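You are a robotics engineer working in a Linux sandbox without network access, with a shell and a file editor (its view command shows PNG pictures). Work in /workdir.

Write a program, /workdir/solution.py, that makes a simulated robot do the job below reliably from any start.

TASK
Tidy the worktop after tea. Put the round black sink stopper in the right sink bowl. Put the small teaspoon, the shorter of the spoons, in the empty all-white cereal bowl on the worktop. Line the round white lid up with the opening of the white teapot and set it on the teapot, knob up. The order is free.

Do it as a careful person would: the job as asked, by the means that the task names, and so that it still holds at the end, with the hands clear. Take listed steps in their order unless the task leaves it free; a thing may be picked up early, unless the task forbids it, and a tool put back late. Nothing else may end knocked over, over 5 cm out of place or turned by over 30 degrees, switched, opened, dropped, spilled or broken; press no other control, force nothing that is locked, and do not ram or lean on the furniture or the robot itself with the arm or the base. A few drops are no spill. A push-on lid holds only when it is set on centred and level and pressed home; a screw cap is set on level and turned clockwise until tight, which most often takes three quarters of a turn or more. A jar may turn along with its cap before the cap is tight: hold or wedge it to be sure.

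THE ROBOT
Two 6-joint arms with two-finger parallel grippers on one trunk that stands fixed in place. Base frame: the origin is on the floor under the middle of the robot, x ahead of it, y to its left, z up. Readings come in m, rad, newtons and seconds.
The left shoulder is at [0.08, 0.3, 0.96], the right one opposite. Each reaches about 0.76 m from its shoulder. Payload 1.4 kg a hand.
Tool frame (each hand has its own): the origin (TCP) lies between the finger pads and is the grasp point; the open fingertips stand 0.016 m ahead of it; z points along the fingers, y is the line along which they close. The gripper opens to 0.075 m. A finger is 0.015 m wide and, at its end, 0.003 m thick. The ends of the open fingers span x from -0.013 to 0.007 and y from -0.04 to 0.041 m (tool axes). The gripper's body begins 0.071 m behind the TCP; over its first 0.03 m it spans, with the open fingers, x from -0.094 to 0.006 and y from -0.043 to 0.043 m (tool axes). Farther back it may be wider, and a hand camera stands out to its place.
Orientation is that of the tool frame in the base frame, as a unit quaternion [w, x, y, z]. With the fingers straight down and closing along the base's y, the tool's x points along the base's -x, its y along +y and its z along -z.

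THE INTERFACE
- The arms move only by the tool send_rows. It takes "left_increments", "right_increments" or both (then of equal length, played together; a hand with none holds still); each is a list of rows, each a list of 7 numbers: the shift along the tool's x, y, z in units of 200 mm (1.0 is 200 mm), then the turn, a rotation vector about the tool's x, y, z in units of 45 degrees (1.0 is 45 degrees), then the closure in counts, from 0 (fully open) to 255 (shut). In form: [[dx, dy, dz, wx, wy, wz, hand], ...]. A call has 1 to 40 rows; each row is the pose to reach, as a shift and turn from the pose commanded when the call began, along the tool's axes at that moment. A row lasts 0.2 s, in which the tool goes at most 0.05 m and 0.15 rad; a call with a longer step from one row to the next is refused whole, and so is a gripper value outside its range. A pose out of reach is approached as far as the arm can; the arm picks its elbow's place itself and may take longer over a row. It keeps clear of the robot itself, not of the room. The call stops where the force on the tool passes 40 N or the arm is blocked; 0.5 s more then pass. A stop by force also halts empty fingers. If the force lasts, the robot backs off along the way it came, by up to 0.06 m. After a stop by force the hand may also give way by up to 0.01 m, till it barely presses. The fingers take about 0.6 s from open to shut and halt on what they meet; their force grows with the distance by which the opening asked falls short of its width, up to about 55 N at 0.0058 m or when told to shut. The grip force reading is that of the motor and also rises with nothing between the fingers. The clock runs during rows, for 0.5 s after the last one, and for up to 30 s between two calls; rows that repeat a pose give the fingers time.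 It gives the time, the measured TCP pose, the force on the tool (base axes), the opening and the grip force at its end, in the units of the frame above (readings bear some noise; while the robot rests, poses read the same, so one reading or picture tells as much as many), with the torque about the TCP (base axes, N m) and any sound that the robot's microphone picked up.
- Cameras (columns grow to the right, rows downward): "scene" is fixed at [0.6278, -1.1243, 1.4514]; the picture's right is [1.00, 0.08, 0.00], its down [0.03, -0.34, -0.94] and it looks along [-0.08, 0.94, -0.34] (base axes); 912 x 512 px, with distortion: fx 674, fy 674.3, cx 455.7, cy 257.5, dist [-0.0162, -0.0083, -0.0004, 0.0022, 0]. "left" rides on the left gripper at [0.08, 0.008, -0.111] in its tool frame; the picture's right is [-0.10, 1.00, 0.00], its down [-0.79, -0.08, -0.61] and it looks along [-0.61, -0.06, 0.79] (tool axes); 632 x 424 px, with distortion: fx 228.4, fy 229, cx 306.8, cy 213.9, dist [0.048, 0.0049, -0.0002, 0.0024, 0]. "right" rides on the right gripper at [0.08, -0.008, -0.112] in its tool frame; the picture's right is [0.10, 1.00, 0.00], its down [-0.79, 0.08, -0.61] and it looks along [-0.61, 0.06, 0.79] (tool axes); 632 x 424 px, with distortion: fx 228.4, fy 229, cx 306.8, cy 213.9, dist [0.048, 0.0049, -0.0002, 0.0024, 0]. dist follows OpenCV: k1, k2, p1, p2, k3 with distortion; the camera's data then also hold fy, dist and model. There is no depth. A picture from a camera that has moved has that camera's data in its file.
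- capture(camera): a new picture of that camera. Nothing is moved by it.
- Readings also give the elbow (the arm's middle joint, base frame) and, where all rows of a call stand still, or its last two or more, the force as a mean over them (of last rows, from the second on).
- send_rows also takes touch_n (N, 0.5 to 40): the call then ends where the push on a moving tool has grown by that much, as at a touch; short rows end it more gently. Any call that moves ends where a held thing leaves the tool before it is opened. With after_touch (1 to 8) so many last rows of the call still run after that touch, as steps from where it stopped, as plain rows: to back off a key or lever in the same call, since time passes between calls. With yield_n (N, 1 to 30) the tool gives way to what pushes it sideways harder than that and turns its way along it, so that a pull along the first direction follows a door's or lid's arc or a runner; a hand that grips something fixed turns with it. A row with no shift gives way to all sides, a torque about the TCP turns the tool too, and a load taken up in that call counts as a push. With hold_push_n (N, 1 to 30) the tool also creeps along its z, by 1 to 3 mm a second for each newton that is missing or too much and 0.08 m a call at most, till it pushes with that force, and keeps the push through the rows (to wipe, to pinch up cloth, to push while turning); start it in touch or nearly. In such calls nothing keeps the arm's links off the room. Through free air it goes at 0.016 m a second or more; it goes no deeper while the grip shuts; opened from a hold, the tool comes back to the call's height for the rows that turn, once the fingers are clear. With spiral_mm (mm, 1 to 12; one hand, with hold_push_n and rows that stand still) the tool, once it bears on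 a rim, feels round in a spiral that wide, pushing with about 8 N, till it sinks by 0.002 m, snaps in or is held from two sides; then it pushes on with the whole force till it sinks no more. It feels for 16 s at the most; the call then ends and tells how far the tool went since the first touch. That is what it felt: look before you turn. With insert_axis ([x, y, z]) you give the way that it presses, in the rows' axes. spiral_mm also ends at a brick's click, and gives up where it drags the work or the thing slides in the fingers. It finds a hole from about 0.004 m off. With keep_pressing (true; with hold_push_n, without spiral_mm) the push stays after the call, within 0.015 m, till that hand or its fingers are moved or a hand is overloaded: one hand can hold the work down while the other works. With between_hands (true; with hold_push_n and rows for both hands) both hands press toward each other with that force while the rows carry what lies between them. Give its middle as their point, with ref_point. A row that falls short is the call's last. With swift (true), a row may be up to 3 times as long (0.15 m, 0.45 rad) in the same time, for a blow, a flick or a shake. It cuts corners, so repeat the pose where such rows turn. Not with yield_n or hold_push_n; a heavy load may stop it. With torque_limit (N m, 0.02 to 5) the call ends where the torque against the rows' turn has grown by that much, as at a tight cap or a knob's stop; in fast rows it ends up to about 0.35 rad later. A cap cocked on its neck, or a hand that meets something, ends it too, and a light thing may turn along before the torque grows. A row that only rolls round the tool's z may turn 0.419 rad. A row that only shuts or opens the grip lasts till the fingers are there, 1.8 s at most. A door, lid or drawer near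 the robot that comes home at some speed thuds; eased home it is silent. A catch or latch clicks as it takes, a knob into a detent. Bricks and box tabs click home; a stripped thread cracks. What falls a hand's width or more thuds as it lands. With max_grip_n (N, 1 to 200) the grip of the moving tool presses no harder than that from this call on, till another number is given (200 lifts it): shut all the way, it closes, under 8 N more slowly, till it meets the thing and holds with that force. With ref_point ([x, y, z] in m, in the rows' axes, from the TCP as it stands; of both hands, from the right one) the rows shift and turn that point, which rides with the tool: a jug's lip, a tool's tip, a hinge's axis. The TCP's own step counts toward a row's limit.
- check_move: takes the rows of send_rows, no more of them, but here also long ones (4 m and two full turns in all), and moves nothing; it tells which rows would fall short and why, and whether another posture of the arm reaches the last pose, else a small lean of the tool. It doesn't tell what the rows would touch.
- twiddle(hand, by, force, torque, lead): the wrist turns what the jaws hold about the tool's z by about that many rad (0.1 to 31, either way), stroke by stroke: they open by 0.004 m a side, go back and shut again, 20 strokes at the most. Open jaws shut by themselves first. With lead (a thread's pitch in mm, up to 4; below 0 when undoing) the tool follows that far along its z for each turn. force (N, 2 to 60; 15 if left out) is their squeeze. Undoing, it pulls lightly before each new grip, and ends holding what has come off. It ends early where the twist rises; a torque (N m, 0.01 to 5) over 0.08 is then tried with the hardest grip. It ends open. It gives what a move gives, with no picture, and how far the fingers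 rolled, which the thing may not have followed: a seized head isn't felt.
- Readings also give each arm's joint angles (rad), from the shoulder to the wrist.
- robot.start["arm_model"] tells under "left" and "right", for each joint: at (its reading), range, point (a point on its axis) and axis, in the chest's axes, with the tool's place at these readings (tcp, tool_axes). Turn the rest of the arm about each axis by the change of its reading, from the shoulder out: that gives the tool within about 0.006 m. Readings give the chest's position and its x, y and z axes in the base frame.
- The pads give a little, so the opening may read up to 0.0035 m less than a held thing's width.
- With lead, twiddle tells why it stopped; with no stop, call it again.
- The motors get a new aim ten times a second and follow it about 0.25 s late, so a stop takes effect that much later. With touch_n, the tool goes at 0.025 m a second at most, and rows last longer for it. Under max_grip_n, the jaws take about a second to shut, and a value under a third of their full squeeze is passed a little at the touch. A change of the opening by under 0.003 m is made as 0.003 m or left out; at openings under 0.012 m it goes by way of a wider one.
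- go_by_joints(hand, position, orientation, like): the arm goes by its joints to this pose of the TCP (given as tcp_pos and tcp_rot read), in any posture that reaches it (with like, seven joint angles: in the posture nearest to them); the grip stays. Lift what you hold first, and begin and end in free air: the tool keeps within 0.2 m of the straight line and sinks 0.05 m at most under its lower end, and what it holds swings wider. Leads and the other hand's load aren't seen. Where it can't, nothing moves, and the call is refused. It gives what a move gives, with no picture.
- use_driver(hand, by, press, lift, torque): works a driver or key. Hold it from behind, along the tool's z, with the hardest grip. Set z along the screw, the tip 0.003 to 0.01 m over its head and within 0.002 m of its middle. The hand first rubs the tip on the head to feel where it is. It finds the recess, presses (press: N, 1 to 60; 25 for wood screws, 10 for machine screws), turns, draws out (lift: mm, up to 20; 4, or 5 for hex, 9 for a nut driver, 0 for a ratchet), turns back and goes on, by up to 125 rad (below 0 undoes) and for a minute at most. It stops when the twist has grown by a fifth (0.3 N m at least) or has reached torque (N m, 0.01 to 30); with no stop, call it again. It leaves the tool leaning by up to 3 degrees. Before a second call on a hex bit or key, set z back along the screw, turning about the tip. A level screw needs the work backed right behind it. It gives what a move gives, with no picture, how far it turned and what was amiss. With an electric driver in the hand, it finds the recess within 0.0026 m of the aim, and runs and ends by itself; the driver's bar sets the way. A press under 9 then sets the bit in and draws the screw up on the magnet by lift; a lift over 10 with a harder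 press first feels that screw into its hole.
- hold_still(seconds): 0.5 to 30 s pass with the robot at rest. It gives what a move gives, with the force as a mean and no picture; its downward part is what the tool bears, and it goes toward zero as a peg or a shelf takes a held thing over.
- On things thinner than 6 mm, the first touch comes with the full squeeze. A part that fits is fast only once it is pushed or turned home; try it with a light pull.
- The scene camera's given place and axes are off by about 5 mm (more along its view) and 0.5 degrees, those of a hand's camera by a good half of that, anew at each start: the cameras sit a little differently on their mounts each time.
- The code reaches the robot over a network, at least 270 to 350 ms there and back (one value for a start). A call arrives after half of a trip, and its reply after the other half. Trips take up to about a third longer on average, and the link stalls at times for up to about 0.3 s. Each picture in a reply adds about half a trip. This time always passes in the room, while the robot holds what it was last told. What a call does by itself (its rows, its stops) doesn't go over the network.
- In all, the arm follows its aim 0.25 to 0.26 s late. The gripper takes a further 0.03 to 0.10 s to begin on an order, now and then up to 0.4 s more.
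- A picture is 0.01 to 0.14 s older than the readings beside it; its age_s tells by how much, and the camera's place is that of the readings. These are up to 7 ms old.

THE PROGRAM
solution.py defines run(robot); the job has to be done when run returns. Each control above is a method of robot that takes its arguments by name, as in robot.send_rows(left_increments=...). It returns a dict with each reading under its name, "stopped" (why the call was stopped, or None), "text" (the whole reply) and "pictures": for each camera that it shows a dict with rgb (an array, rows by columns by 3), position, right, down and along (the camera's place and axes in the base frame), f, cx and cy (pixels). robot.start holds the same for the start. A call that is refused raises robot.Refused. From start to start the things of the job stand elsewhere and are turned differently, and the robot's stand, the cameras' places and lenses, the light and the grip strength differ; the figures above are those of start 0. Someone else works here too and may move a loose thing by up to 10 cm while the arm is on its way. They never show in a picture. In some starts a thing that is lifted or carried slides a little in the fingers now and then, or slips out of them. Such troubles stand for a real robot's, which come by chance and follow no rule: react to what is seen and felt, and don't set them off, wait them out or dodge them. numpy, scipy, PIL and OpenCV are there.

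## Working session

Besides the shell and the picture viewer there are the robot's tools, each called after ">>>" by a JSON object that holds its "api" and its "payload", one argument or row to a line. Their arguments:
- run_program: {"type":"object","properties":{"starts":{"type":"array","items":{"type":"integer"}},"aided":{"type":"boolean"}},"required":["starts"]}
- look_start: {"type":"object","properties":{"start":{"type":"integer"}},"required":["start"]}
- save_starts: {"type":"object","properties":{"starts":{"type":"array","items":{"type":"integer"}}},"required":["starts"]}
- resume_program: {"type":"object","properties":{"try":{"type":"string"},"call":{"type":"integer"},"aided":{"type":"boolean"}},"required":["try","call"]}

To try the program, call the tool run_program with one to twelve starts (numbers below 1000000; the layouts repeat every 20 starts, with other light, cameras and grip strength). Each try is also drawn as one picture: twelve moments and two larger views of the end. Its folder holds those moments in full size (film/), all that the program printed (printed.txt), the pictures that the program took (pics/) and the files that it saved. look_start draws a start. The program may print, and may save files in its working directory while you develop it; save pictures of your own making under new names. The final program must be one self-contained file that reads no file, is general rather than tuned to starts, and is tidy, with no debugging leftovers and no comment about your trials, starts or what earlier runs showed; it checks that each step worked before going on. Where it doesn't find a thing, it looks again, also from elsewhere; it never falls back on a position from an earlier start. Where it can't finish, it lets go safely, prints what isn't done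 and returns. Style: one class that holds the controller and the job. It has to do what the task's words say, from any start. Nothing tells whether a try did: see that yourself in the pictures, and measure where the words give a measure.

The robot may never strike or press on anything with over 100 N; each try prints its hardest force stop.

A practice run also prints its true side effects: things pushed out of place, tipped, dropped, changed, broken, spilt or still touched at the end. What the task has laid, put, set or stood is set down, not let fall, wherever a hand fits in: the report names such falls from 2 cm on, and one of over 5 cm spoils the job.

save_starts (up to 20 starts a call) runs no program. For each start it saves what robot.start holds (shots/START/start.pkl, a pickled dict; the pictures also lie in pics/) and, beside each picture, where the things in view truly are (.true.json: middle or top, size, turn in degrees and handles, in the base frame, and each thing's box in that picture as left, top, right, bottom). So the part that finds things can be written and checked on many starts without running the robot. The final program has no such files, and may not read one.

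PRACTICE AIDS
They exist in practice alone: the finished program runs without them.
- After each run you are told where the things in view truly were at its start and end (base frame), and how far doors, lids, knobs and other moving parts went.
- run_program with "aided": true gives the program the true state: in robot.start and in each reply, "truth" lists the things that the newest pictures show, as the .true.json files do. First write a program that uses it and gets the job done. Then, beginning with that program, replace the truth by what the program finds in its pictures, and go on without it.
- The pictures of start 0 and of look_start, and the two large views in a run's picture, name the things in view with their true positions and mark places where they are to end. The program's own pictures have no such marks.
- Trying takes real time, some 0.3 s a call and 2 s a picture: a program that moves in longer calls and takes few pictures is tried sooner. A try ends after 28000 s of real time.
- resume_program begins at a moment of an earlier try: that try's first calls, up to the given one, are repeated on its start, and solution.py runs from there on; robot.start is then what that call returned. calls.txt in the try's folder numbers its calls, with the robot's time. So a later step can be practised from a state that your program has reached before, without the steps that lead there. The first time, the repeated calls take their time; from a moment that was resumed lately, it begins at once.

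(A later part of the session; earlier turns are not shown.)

>>> {"api": "run_program", "payload": {
  "starts": [4024,4028,4033,4022,4037],
  "aided": true
}}

```text
start 4024: the program ran to its end; ended at 556 s after 243 calls; force stops 0; side effects: bowl was pushed out of place; teapot was pushed out of place; picture: runs/030_start4024/film.png
truly, at the start (base frame, m): sink stopper middle [0.444, 0.302, 0.918], turned 108.0 degrees; teaspoon middle [0.432, -0.146, 0.917], turned 127.0 degrees; cereal bowl middle [0.614, -0.223, 0.944], turned -94.0 degrees; teapot lid middle [0.451, 0.028, 0.93], turned -98.0 degrees; teapot middle [0.696, -0.01, 0.969], turned 0.0 degrees; dishwasher program dial middle [0.39, -0.221, 0.777], turned to 0.0 degrees (shut 0.0, open 240.0); dishwasher power button middle [0.399, -0.163, 0.771], slid to -0.0 (shut 0.0, open 0.002); dishwasher start button middle [0.399, -0.499, 0.771], slid to -0.0 (shut 0.0, open 0.002); dirty mug middle [0.53, -0.518, 0.957], turned -90.0 degrees; right sink cupboard door middle [0.411, 0.219, 0.495], turned to 0.0 degrees (shut 0.0, open 100.0); dirty mug middle [0.51, -0.668, 0.957], turned -90.0 degrees; dirty fork middle [0.672, -0.49, 0.921], turned -86.0 degrees; dishwasher door middle [0.436, -0.261, 0.467], turned to -0.0 degrees (shut 0.0, open 88.0)
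truly, at the end (base frame, m): sink stopper middle [0.444, 0.302, 0.918], turned 108.0 degrees; teaspoon middle [0.707, -0.231, 0.957], turned 154.0 degrees; cereal bowl middle [0.684, -0.217, 0.944], turned -96.0 degrees; teapot lid middle [0.755, -0.002, 1.039], turned -103.0 degrees; teapot middle [0.75, -0.003, 0.969], turned 7.0 degrees; dirty mug middle [0.53, -0.518, 0.957], turned -90.0 degrees; dishwasher program dial middle [0.39, -0.221, 0.777], turned to 0.0 degrees (shut 0.0, open 240.0); dishwasher start button middle [0.399, -0.499, 0.771], slid to -0.0 (shut 0.0, open 0.002); dishwasher power button middle [0.399, -0.163, 0.771], slid to -0.0 (shut 0.0, open 0.002); dirty mug middle [0.51, -0.668, 0.957], turned -90.0 degrees
truly, parts that move: dishwasher program dial turns from 0 (shut) to 240 (open) degrees: 0 at the start, 0 to 0 on the way, 0 at the end; dishwasher power button slides from 0 (shut) to 2 (open) mm: -0 at the start, -0 to -0 on the way, -0 at the end; dishwasher start button slides from 0 (shut) to 2 (open) mm: -0 at the start, -0 to -0 on the way, -0 at the end; right sink cupboard door turns from 0 (shut) to 100 (open) degrees: 0 at the start, 0 to 0 on the way, 0 at the end; dishwasher door turns from 0 (shut) to 88 (open) degrees: -0 at the start, -0 to -0 on the way, -0 at the end; tap spout turns from -50 (shut) to 50 (open) degrees: 50 at the start, 50 to 50 on the way, 50 at the end; disposer button slides from 0 (shut) to 6 (open) mm: -0 at the start, -0 to -0 on the way, -0 at the end; soap pump collar turns from 0 (shut) to 70 (open) degrees: 0 at the start, 0 to 0 on the way, 0 at the end
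Done.

start 4028: the program ran to its end; ended at 425 s after 196 calls; force stops 0; side effects: none; picture: runs/030_start4028/film.png
truly, at the start (base frame, m): sink stopper middle [0.431, 0.184, 0.918], turned 134.0 degrees; right sink bowl top [0.675, 0.277, 0.686], turned -90.0 degrees; teaspoon middle [0.515, -0.164, 0.917], turned -92.0 degrees; cereal bowl middle [0.66, -0.201, 0.944], turned 94.0 degrees; teapot lid middle [0.457, -0.025, 0.93], turned 9.0 degrees; teapot middle [0.696, -0.01, 0.969], turned 0.0 degrees; dishwasher program dial middle [0.39, -0.221, 0.777], turned to 0.0 degrees (shut 0.0, open 240.0); dishwasher power button middle [0.399, -0.163, 0.771], slid to -0.0 (shut 0.0, open 0.002); dishwasher start button middle [0.399, -0.499, 0.771], slid to -0.0 (shut 0.0, open 0.002); dirty mug middle [0.53, -0.518, 0.957], turned -90.0 degrees; right sink cupboard door middle [0.411, 0.219, 0.495], turned to 0.0 degrees (shut 0.0, open 100.0); dirty mug middle [0.51, -0.668, 0.957], turned -90.0 degrees; dirty fork middle [0.672, -0.49, 0.921], turned -86.0 degrees; dishwasher door middle [0.436, -0.261, 0.467], turned to -0.0 degrees (shut 0.0, open 88.0)
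truly, at the end (base frame, m): sink stopper middle [0.431, 0.184, 0.918], turned 134.0 degrees; right sink bowl top [0.675, 0.277, 0.686], turned -90.0 degrees; teaspoon middle [0.73, -0.199, 0.957], turned -177.0 degrees; cereal bowl middle [0.7, -0.196, 0.944], turned 98.0 degrees; teapot lid middle [0.737, -0.007, 1.039], turned 47.0 degrees; teapot middle [0.734, -0.004, 0.969], turned 0.0 degrees; dirty mug middle [0.53, -0.518, 0.957], turned -90.0 degrees; dishwasher start button middle [0.399, -0.499, 0.771], slid to -0.0 (shut 0.0, open 0.002); dishwasher program dial middle [0.39, -0.221, 0.777], turned to 0.0 degrees (shut 0.0, open 240.0); dishwasher power button middle [0.399, -0.163, 0.771], slid to -0.0 (shut 0.0, open 0.002); dirty mug middle [0.51, -0.668, 0.957], turned -90.0 degrees
truly, parts that move: dishwasher program dial turns from 0 (shut) to 240 (open) degrees: 0 at the start, 0 to 0 on the way, 0 at the end; dishwasher power button slides from 0 (shut) to 2 (open) mm: -0 at the start, -0 to -0 on the way, -0 at the end; dishwasher start button slides from 0 (shut) to 2 (open) mm: -0 at the start, -0 to -0 on the way, -0 at the end; right sink cupboard door turns from 0 (shut) to 100 (open) degrees: 0 at the start, 0 to 0 on the way, 0 at the end; dishwasher door turns from 0 (shut) to 88 (open) degrees: -0 at the start, -0 to -0 on the way, -0 at the end; tap spout turns from -50 (shut) to 50 (open) degrees: 50 at the start, 50 to 50 on the way, 50 at the end; disposer button slides from 0 (shut) to 6 (open) mm: -0 at the start, -0 to -0 on the way, -0 at the end; soap pump collar turns from 0 (shut) to 70 (open) degrees: 0 at the start, 0 to 0 on the way, 0 at the end
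Trouble: the lid has turned in the fingers.
Trouble: the lid is not on the teapot yet.
Done.

start 4033: the program ran to its end; ended at 1087 s after 429 calls; force stops 0; side effects: teapot was pushed out of place; bowl was pushed out of place; picture: runs/030_start4033/film.png
truly, at the start (base frame, m): sink stopper middle [0.423, 0.233, 0.918], turned -65.0 degrees; teaspoon middle [0.457, -0.192, 0.917], turned 5.0 degrees; cereal bowl middle [0.658, -0.172, 0.944], turned 177.0 degrees; teapot lid middle [0.421, 0.069, 0.93], turned 87.0 degrees; teapot middle [0.696, -0.01, 0.969], turned 0.0 degrees; dishwasher program dial middle [0.39, -0.221, 0.777], turned to 0.0 degrees (shut 0.0, open 240.0); dishwasher power button middle [0.399, -0.163, 0.771], slid to -0.0 (shut 0.0, open 0.002); dishwasher start button middle [0.399, -0.499, 0.771], slid to -0.0 (shut 0.0, open 0.002); dirty mug middle [0.53, -0.518, 0.957], turned -90.0 degrees; right sink cupboard door middle [0.411, 0.219, 0.495], turned to 0.0 degrees (shut 0.0, open 100.0); dirty mug middle [0.51, -0.668, 0.957], turned -90.0 degrees; dirty fork middle [0.672, -0.49, 0.921], turned -86.0 degrees; dishwasher door middle [0.436, -0.261, 0.467], turned to -0.0 degrees (shut 0.0, open 88.0)
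truly, at the end (base frame, m): sink stopper middle [0.423, 0.233, 0.918], turned -65.0 degrees; teaspoon middle [0.621, -0.126, 0.958], turned 9.0 degrees; cereal bowl middle [0.65, -0.113, 0.944], turned 179.0 degrees; teapot lid middle [0.421, 0.069, 0.93], turned 87.0 degrees; teapot middle [0.763, 0.002, 0.969], turned 1.0 degrees; dirty mug middle [0.53, -0.518, 0.957], turned -90.0 degrees; dishwasher start button middle [0.399, -0.499, 0.771], slid to -0.0 (shut 0.0, open 0.002); dishwasher program dial middle [0.39, -0.221, 0.777], turned to 0.0 degrees (shut 0.0, open 240.0); dishwasher power button middle [0.399, -0.163, 0.771], slid to -0.0 (shut 0.0, open 0.002); dirty mug middle [0.51, -0.668, 0.957], turned -90.0 degrees
truly, parts that move: dishwasher program dial turns from 0 (shut) to 240 (open) degrees: 0 at the start, 0 to 0 on the way, 0 at the end; dishwasher power button slides from 0 (shut) to 2 (open) mm: -0 at the start, -0 to -0 on the way, -0 at the end; dishwasher start button slides from 0 (shut) to 2 (open) mm: -0 at the start, -0 to -0 on the way, -0 at the end; right sink cupboard door turns from 0 (shut) to 100 (open) degrees: 0 at the start, 0 to 0 on the way, 0 at the end; dishwasher door turns from 0 (shut) to 88 (open) degrees: -0 at the start, -0 to -0 on the way, -0 at the end; tap spout turns from -50 (shut) to 50 (open) degrees: 50 at the start, 50 to 50 on the way, 50 at the end; disposer button slides from 0 (shut) to 6 (open) mm: -0 at the start, -0 to -0 on the way, -0 at the end; soap pump slides from 0 (shut) to 14 (open) mm: -0 at the start, -0 to -0 on the way, -0 at the end
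Trouble: there is no way to slide the teapot.
Trouble: there is no way to slide the teapot.
Trouble: there is no way to slide the teapot.
Trouble: there is no way to slide the teapot.
Trouble: there is no way to slide the teapot.
Trouble: there is no way to slide the teapot.
Trouble: there is no way to slide the teapot.
Trouble: there is no way to slide the teapot.
Trouble: there is no way to slide the teapot.
Not done: the lid is not on the teapot.

start 4022: the program ran to its end; ended at 547 s after 241 calls; force stops 0; side effects: none; picture: runs/030_start4022/film.png
truly, at the start (base frame, m): sink stopper middle [0.432, 0.053, 0.918], turned -115.0 degrees; teaspoon middle [0.53, -0.291, 0.917], turned 86.0 degrees; cereal bowl middle [0.7, -0.28, 0.944], turned -90.0 degrees; teapot lid middle [0.424, -0.09, 0.93], turned 57.0 degrees; teapot middle [0.709, -0.091, 0.969], turned -177.0 degrees; dishwasher program dial middle [0.39, -0.321, 0.777], turned to 0.0 degrees (shut 0.0, open 240.0); dishwasher power button middle [0.399, -0.263, 0.771], slid to -0.0 (shut 0.0, open 0.002); dishwasher start button middle [0.399, -0.599, 0.771], slid to -0.0 (shut 0.0, open 0.002); dirty mug middle [0.53, -0.618, 0.957], turned -90.0 degrees; left sink cupboard door middle [0.411, 0.473, 0.495], turned to 0.0 degrees (shut 0.0, open 88.0); dishwasher door middle [0.436, -0.361, 0.467], turned to -0.0 degrees (shut 0.0, open 88.0); right sink cupboard door middle [0.411, 0.119, 0.495], turned to 0.0 degrees (shut 0.0, open 100.0)
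truly, at the end (base frame, m): sink stopper middle [0.432, 0.053, 0.918], turned -115.0 degrees; right sink bowl top [0.675, 0.177, 0.686], turned -90.0 degrees; teaspoon middle [0.73, -0.279, 0.958], turned 169.0 degrees; cereal bowl middle [0.7, -0.28, 0.944], turned -90.0 degrees; teapot lid middle [0.745, -0.077, 1.039], turned 103.0 degrees; teapot middle [0.746, -0.075, 0.969], turned -169.0 degrees; dishwasher program dial middle [0.39, -0.321, 0.777], turned to 0.0 degrees (shut 0.0, open 240.0); dishwasher power button middle [0.399, -0.263, 0.771], slid to -0.0 (shut 0.0, open 0.002); dirty mug middle [0.53, -0.618, 0.957], turned -90.0 degrees; dishwasher start button middle [0.399, -0.599, 0.771], slid to -0.0 (shut 0.0, open 0.002)
truly, parts that move: dishwasher program dial turns from 0 (shut) to 240 (open) degrees: 0 at the start, 0 to 0 on the way, 0 at the end; dishwasher power button slides from 0 (shut) to 2 (open) mm: -0 at the start, -0 to -0 on the way, -0 at the end; dishwasher start button slides from 0 (shut) to 2 (open) mm: -0 at the start, -0 to -0 on the way, -0 at the end; left sink cupboard door turns from 0 (shut) to 88 (open) degrees: 0 at the start, 0 to 0 on the way, 0 at the end; dishwasher door turns from 0 (shut) to 88 (open) degrees: -0 at the start, -0 to -0 on the way, -0 at the end; right sink cupboard door turns from 0 (shut) to 100 (open) degrees: 0 at the start, 0 to 0 on the way, 0 at the end; tap spout turns from -50 (shut) to 50 (open) degrees: 50 at the start, 50 to 50 on the way, 50 at the end; tap lever turns from 0 (shut) to 30 (open) degrees: 0 at the start, 0 to 0 on the way, 0 at the end
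Trouble: there is no way to slide the bowl.
Trouble: stopped in row 8 (right hand): the held thing left the tool; the commanded pose is now the measured one.
Trouble: the lid is not on the teapot yet.
Done.

start 4037: the program ran to its end; ended at 752 s after 335 calls; force stops 0; side effects: bowl was pushed out of place; teapot was pushed out of place; picture: runs/030_start4037/film.png
truly, at the start (base frame, m): sink stopper middle [0.493, 0.148, 0.918], turned -4.0 degrees; teaspoon middle [0.524, -0.227, 0.917], turned 89.0 degrees; cereal bowl middle [0.679, -0.255, 0.944], turned 79.0 degrees; teapot lid middle [0.464, -0.042, 0.93], turned -176.0 degrees; teapot middle [0.696, -0.044, 0.969], turned 158.0 degrees; dishwasher program dial middle [0.44, -0.271, 0.777], turned to 0.0 degrees (shut 0.0, open 240.0); dishwasher power button middle [0.449, -0.213, 0.771], slid to -0.0 (shut 0.0, open 0.002); dishwasher start button middle [0.449, -0.549, 0.771], slid to -0.0 (shut 0.0, open 0.002); dirty mug middle [0.58, -0.568, 0.957], turned -90.0 degrees; right sink cupboard door middle [0.461, 0.169, 0.495], turned to 0.0 degrees (shut 0.0, open 100.0)
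truly, at the end (base frame, m): sink stopper middle [0.493, 0.148, 0.918], turned -4.0 degrees; teaspoon middle [0.771, -0.236, 0.957], turned 173.0 degrees; cereal bowl middle [0.743, -0.243, 0.944], turned 81.0 degrees; teapot lid middle [0.745, -0.034, 1.039], turned 157.0 degrees; teapot middle [0.746, -0.036, 0.969], turned 174.0 degrees; dishwasher program dial middle [0.44, -0.271, 0.777], turned to 0.0 degrees (shut 0.0, open 240.0); dishwasher power button middle [0.449, -0.213, 0.771], slid to -0.0 (shut 0.0, open 0.002); dirty mug middle [0.58, -0.568, 0.957], turned -90.0 degrees; dishwasher start button middle [0.449, -0.549, 0.771], slid to -0.0 (shut 0.0, open 0.002)
truly, parts that move: dishwasher program dial turns from 0 (shut) to 240 (open) degrees: 0 at the start, 0 to 0 on the way, 0 at the end; dishwasher power button slides from 0 (shut) to 2 (open) mm: -0 at the start, -0 to -0 on the way, -0 at the end; dishwasher start button slides from 0 (shut) to 2 (open) mm: -0 at the start, -0 to -0 on the way, -0 at the end; right sink cupboard door turns from 0 (shut) to 100 (open) degrees: 0 at the start, 0 to 0 on the way, 0 at the end; disposer button slides from 0 (shut) to 6 (open) mm: -0 at the start, -0 to -0 on the way, -0 at the end; soap pump slides from 0 (shut) to 14 (open) mm: -0 at the start, -0 to -0 on the way, -0 at the end; soap pump collar turns from 0 (shut) to 70 (open) degrees: 0 at the start, 0 to 0 on the way, 0 at the end; tap spout turns from -50 (shut) to 50 (open) degrees: 50 at the start, 50 to 50 on the way, 50 at the end
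Trouble: the place for the lid is out of reach.
Trouble: the lid is not on the teapot yet.
Done.
```

```bash
cd /workdir; for d in runs/030_*; do echo == $d; grep -E "drag|TRUTH (cereal|teapot \[)|FAIL|STOP|MISSED|locate|pushed|end |SOUND|seam" $d/trace.txt | cut -c1-130; done
```

```text
== runs/030_start4022
[30] drag teapot r h12 t59 m1.2 [ 0.704 -0.087] -> [ 0.779 -0.083]
[44] dragged [-10.1,1.4,-4.9] F [-10  -3  -2] 0.0167
   [45] TRUTH teapot [0.709, -0.091, 0.969] -> [0.771, -0.067, 0.97] -169.0 1
[51] FAIL Trouble: there is no way to slide the bowl.
[51] pushed out [ 0.779 -0.083  0.91 ] [ 0.702 -0.28   0.912]
[51] FAIL Trouble: there is no way to slide the bowl.
[134] locate teapot e[0,2,1] yaw1
[136] look #27 r teapot MISSED
[138] drag teapot r h12 t59 m1.9 [ 0.769 -0.068] -> [ 0.739 -0.068]
[155] dragged [5.1,-1.4,-7.2] F [8 2 1] 0.0163
   [156] TRUTH teapot [0.77, -0.067, 0.969] -> [0.746, -0.075, 0.969] -169.0 0
[186] locate teapot e[1,3,1] yaw1
   [204] STOP tidy/bring_lid/take/rise/follow/follow/play stopped in row 8 (right hand): the held thing left the tool; the command
[205] FAIL Trouble: stopped in row 8 (right hand): the held thing left the tool; the commanded pose is now the measured one.
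[208] FAIL Trouble: the lid is not on the teapot yet.
      seam q0.96 [2.6,-1.7,0.2] tilt0.8
[241] end 546.4 cpu 35 pics 44
== runs/030_start4024
[30] drag teapot r h9 t67 m1.4 [ 0.693 -0.013] -> [ 0.768 -0.013]
[45] dragged [-8.8,3.9,-1.9] F [-9 -5 -2] 0.0258
   [46] TRUTH teapot [0.696, -0.01, 0.969] -> [0.759, 0.002, 0.969] 3.0 0
[52] drag bowl r h31 t47 m1.9 [ 0.606 -0.23 ] -> [ 0.686 -0.23 ]
[66] dragged [-7.5,4.5,1.6] F [-5  0  0] 0.0035
   [67] TRUTH cereal bowl [0.614, -0.223, 0.944] -> [0.687, -0.218, 0.947] -94.0 6
[70] pushed out [ 0.768 -0.013  0.911] [ 0.686 -0.23   0.911]
   [73] TRUTH cereal bowl [0.687, -0.218, 0.947] -> [0.684, -0.217, 0.944] -96.0 0
[137] locate teapot e[-9,-2,1] yaw0
[139] drag teapot r h12 t67 m1.4 [0.756 0.   ] -> [0.711 0.   ]
[155] dragged [7.4,-5.7,-4.9] F [8 3 0] 0.0276
   [156] TRUTH teapot [0.759, 0.002, 0.969] -> [0.725, 0.003, 0.969] 8.0 0
[186] locate teapot e[-10,-2,1] yaw-2
      seam q0.96 [0.9,0.7,0.3] tilt0.7
[221] drag teapot l h6 t75 m1.0 [0.723 0.006] -> [0.756 0.   ]
[235] dragged [-7.2,-2.1,-2.1] F [-8  5 -2] 0.0274
   [236] TRUTH teapot [0.725, 0.003, 0.969] -> [0.75, -0.003, 0.969] 7.0 0
[243] end 555.9 cpu 34 pics 42
== runs/030_start4028
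[30] drag teapot r h-9 t67 m0.4 [ 0.698 -0.005] -> [ 0.743 -0.005]
[45] dragged [-6.6,3.6,-3.2] F [-8 -5 -2] 0.0266
   [46] TRUTH teapot [0.696, -0.01, 0.969] -> [0.734, -0.004, 0.969] -1.0 0
[52] drag bowl r h-20 t56 m1.9 [ 0.659 -0.198] -> [ 0.724 -0.198]
[64] dragged [-19.6,5.1,4.4] F [-16   0   2] 0.0034
   [65] TRUTH cereal bowl [0.66, -0.201, 0.944] -> [0.702, -0.195, 0.947] 93.0 6
[68] pushed out [ 0.743 -0.005  0.912] [ 0.724 -0.198  0.913]
[139] lid in hand #21 MISSED
[139] FAIL Trouble: the lid has turned in the fingers.
[159] FAIL Trouble: the lid is not on the teapot yet.
      seam q0.92 [2.6,-3.4,0.4] tilt1.0
[196] end 424.6 cpu 32 pics 26
== runs/030_start4033
[30] drag teapot r h0 t75 m0.7 [ 0.706 -0.006] -> [ 0.781 -0.006]
[46] dragged [-7.2,5.0,-1.7] F [-8 -3  0] 0.0259
   [47] TRUTH teapot [0.696, -0.01, 0.969] -> [0.763, 0.002, 0.969] 1.0 0
[53] drag bowl r h37 t61 m1.8 [ 0.666 -0.174] -> [ 0.731 -0.174]
[68] dragged [-9.8,6.2,1.7] F [-11   0  -1] 0.0049
   [69] TRUTH cereal bowl [0.658, -0.172, 0.944] -> [0.712, -0.164, 0.946] 177.0 4
[72] pushed out [ 0.781 -0.006  0.91 ] [ 0.731 -0.174  0.912]
   [77] TRUTH cereal bowl [0.71, -0.163, 0.944] -> [0.649, -0.113, 0.944] 178.0 0
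[79] drag bowl r h46 t47 m1.9 [ 0.656 -0.11 ] -> [ 0.656 -0.11 ]
[93] dragged [2.2,-1.6,0.7] F [-4 -2 -2] 0.003
[104] look #18 r spoon MISSED
[168] locate teapot e[6,3,1] yaw-1
[170] look #31 l teapot MISSED
[172] FAIL Trouble: there is no way to slide the teapot.
[202] locate teapot e[6,3,1] yaw-1
[204] FAIL Trouble: there is no way to slide the teapot.
[233] locate teapot e[7,3,1] yaw-1
[235] FAIL Trouble: there is no way to slide the teapot.
[264] locate teapot e[7,3,1] yaw-1
[266] look #62 l teapot MISSED
[268] FAIL Trouble: there is no way to slide the teapot.
[297] locate teapot e[7,3,1] yaw-1
[299] FAIL Trouble: there is no way to slide the teapot.
[328] locate teapot e[6,3,1] yaw-1
[330] FAIL Trouble: there is no way to slide the teapot.
[359] locate teapot e[6,3,1] yaw-1
[361] FAIL Trouble: there is no way to slide the teapot.
[390] locate teapot e[7,3,1] yaw-1
[392] look #103 l teapot MISSED
[394] look #104 l teapot MISSED
[396] FAIL Trouble: there is no way to slide the teapot.
[425] locate teapot e[6,3,1] yaw-1
[427] FAIL Trouble: there is no way to slide the teapot.
[429] end 1087.1 cpu 130 pics 116
== runs/030_start4037
[30] drag teapot r h-3 t67 m-0.9 [ 0.69 -0.04] -> [ 0.76  -0.067]
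[47] dragged [-6.7,7.5,1.7] F [-8 -4  0] 0.0165
   [48] TRUTH teapot [0.696, -0.044, 0.969] -> [0.766, -0.027, 0.971] 175.0 3
[54] drag bowl r h39 t66 m1.8 [ 0.678 -0.257] -> [ 0.758 -0.257]
[68] dragged [-10.2,3.9,3.4] F [-11   0   0] 0.004
   [69] TRUTH cereal bowl [0.679, -0.255, 0.944] -> [0.75, -0.249, 0.946] 81.0 4
[72] pushed out [ 0.76  -0.067  0.911] [ 0.758 -0.257  0.912]
[78] drag bowl r h-22 t61 m1.8 [ 0.746 -0.247] -> [ 0.701 -0.247]
[94] dragged [6.3,-1.1,-2.7] F [8 1 0] 0.0049
   [95] TRUTH cereal bowl [0.748, -0.248, 0.944] -> [0.713, -0.25, 0.944] 78.0 1
      rim MISSED
[167] FAIL Trouble: the place for the lid is out of reach.
[184] FAIL Trouble: the lid is not on the teapot yet.
[211] locate teapot e[1,1,1] yaw-1
[213] drag teapot r h-6 t67 m1.1 [ 0.756 -0.024] -> [ 0.711 -0.024]
[226] dragged [6.2,-2.3,-5.0] F [8 4 0] 0.0163
   [227] TRUTH teapot [0.763, -0.028, 0.969] -> [0.726, -0.03, 0.969] 173.0 0
[257] locate teapot e[-2,1,1] yaw1
      seam q0.80 [1.3,0.2,0.3] tilt0.6
[293] drag bowl r h22 t61 m1.9 [ 0.711 -0.248] -> [ 0.746 -0.247]
[304] dragged [-4.5,0.5,2.5] F [-9  0 -1] 0.0046
   [305] TRUTH cereal bowl [0.713, -0.251, 0.944] -> [0.744, -0.244, 0.946] 82.0 3
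[308] drag teapot l h-6 t67 m1.8 [ 0.721 -0.031] -> [ 0.756 -0.024]
[327] dragged [-10.3,-5.8,-0.6] F [-6  3  0] 0.0163
   [328] TRUTH teapot [0.726, -0.03, 0.969] -> [0.748, -0.036, 0.971] 174.0 2
[335] end 751.7 cpu 35 pics 50
```

```bash
cd /workdir; ls; ls dev | head -120; wc -l dev/p*_*.py solution*.py
```

```text
dev
pics
runs
shots
solution.py
solution_clean_v1.py
solution_clean_v2.py
solution_clean_v3.py
start0
__pycache__
base.py
build.py
cache_009_start1.pkl
cache_010_start0.pkl
cache_010_start12.pkl
cache_010_start16.pkl
cache_010_start17.pkl
cache_010_start19.pkl
cache_010_start3.pkl
cache_010_start6.pkl
cache_010_start9.pkl
cal.pkl
cal.py
cal2.py
cal_009_start1.pkl
cal_010_start0.pkl
cal_010_start12.pkl
cal_010_start16.pkl
cal_010_start17.pkl
cal_010_start19.pkl
cal_010_start3.pkl
cal_010_start6.pkl
cal_010_start9.pkl
cl.py
core.py
ctl.py
data.py
devtail.py
e1.py
ed.py
ends.py
fing.py
fing2.py
jm.py
k2.py
kin.py
list.py
m.png
mont.py
o1.txt
o2.txt
old_p5.py
p1_geometry.py
p2_vision.py
p3_marks.py
p3_old.txt
p3_v3.txt
p4_old.txt
p4_room.py
p4_v1.txt
p4_v3.txt
p5_job.py
p5_old.py
p5_v1.txt
p5_v3.txt
patch_cock.py
patch_far.py
patch_move.py
patch_spoon.py
plot.py
prof.pkl
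prof.py
prof2.pkl
prof2.py
reach.py
sheet.py
sheet0.png
sheet1.png
sheet2.png
sheet3.png
sheet4.png
showlog.py
side.py
sink.py
sm.py
steps.py
survey_search.py
t1.py
t10.py
t11.py
t12.py
t13.py
t14.py
t15.py
t16.py
t17.py
t18.py
t19.py
t2.py
t20.py
t21.py
t22.py
t23.py
t24.pkl
t24.py
t25.py
t26.py
t27.py
t28.pkl
t28.py
t29.py
t3.py
t30.py
t31.py
t32.py
t33.py
t34.py
t35.py
t36.py
t37.py
t38.py
t39.py
t4.py
t40.pkl
t40.py
t41.py
t42.py
t43.py
t44.py
   142 dev/p1_geometry.py
   263 dev/p2_vision.py
   104 dev/p3_marks.py
   135 dev/p4_room.py
   852 dev/p5_job.py
   681 dev/p5_old.py
    11 dev/patch_cock.py
    11 dev/patch_far.py
    16 dev/patch_move.py
     5 dev/patch_spoon.py
  1588 solution.py
  1335 solution_clean_v1.py
  1386 solution_clean_v2.py
  1389 solution_clean_v3.py
  7918 total
```

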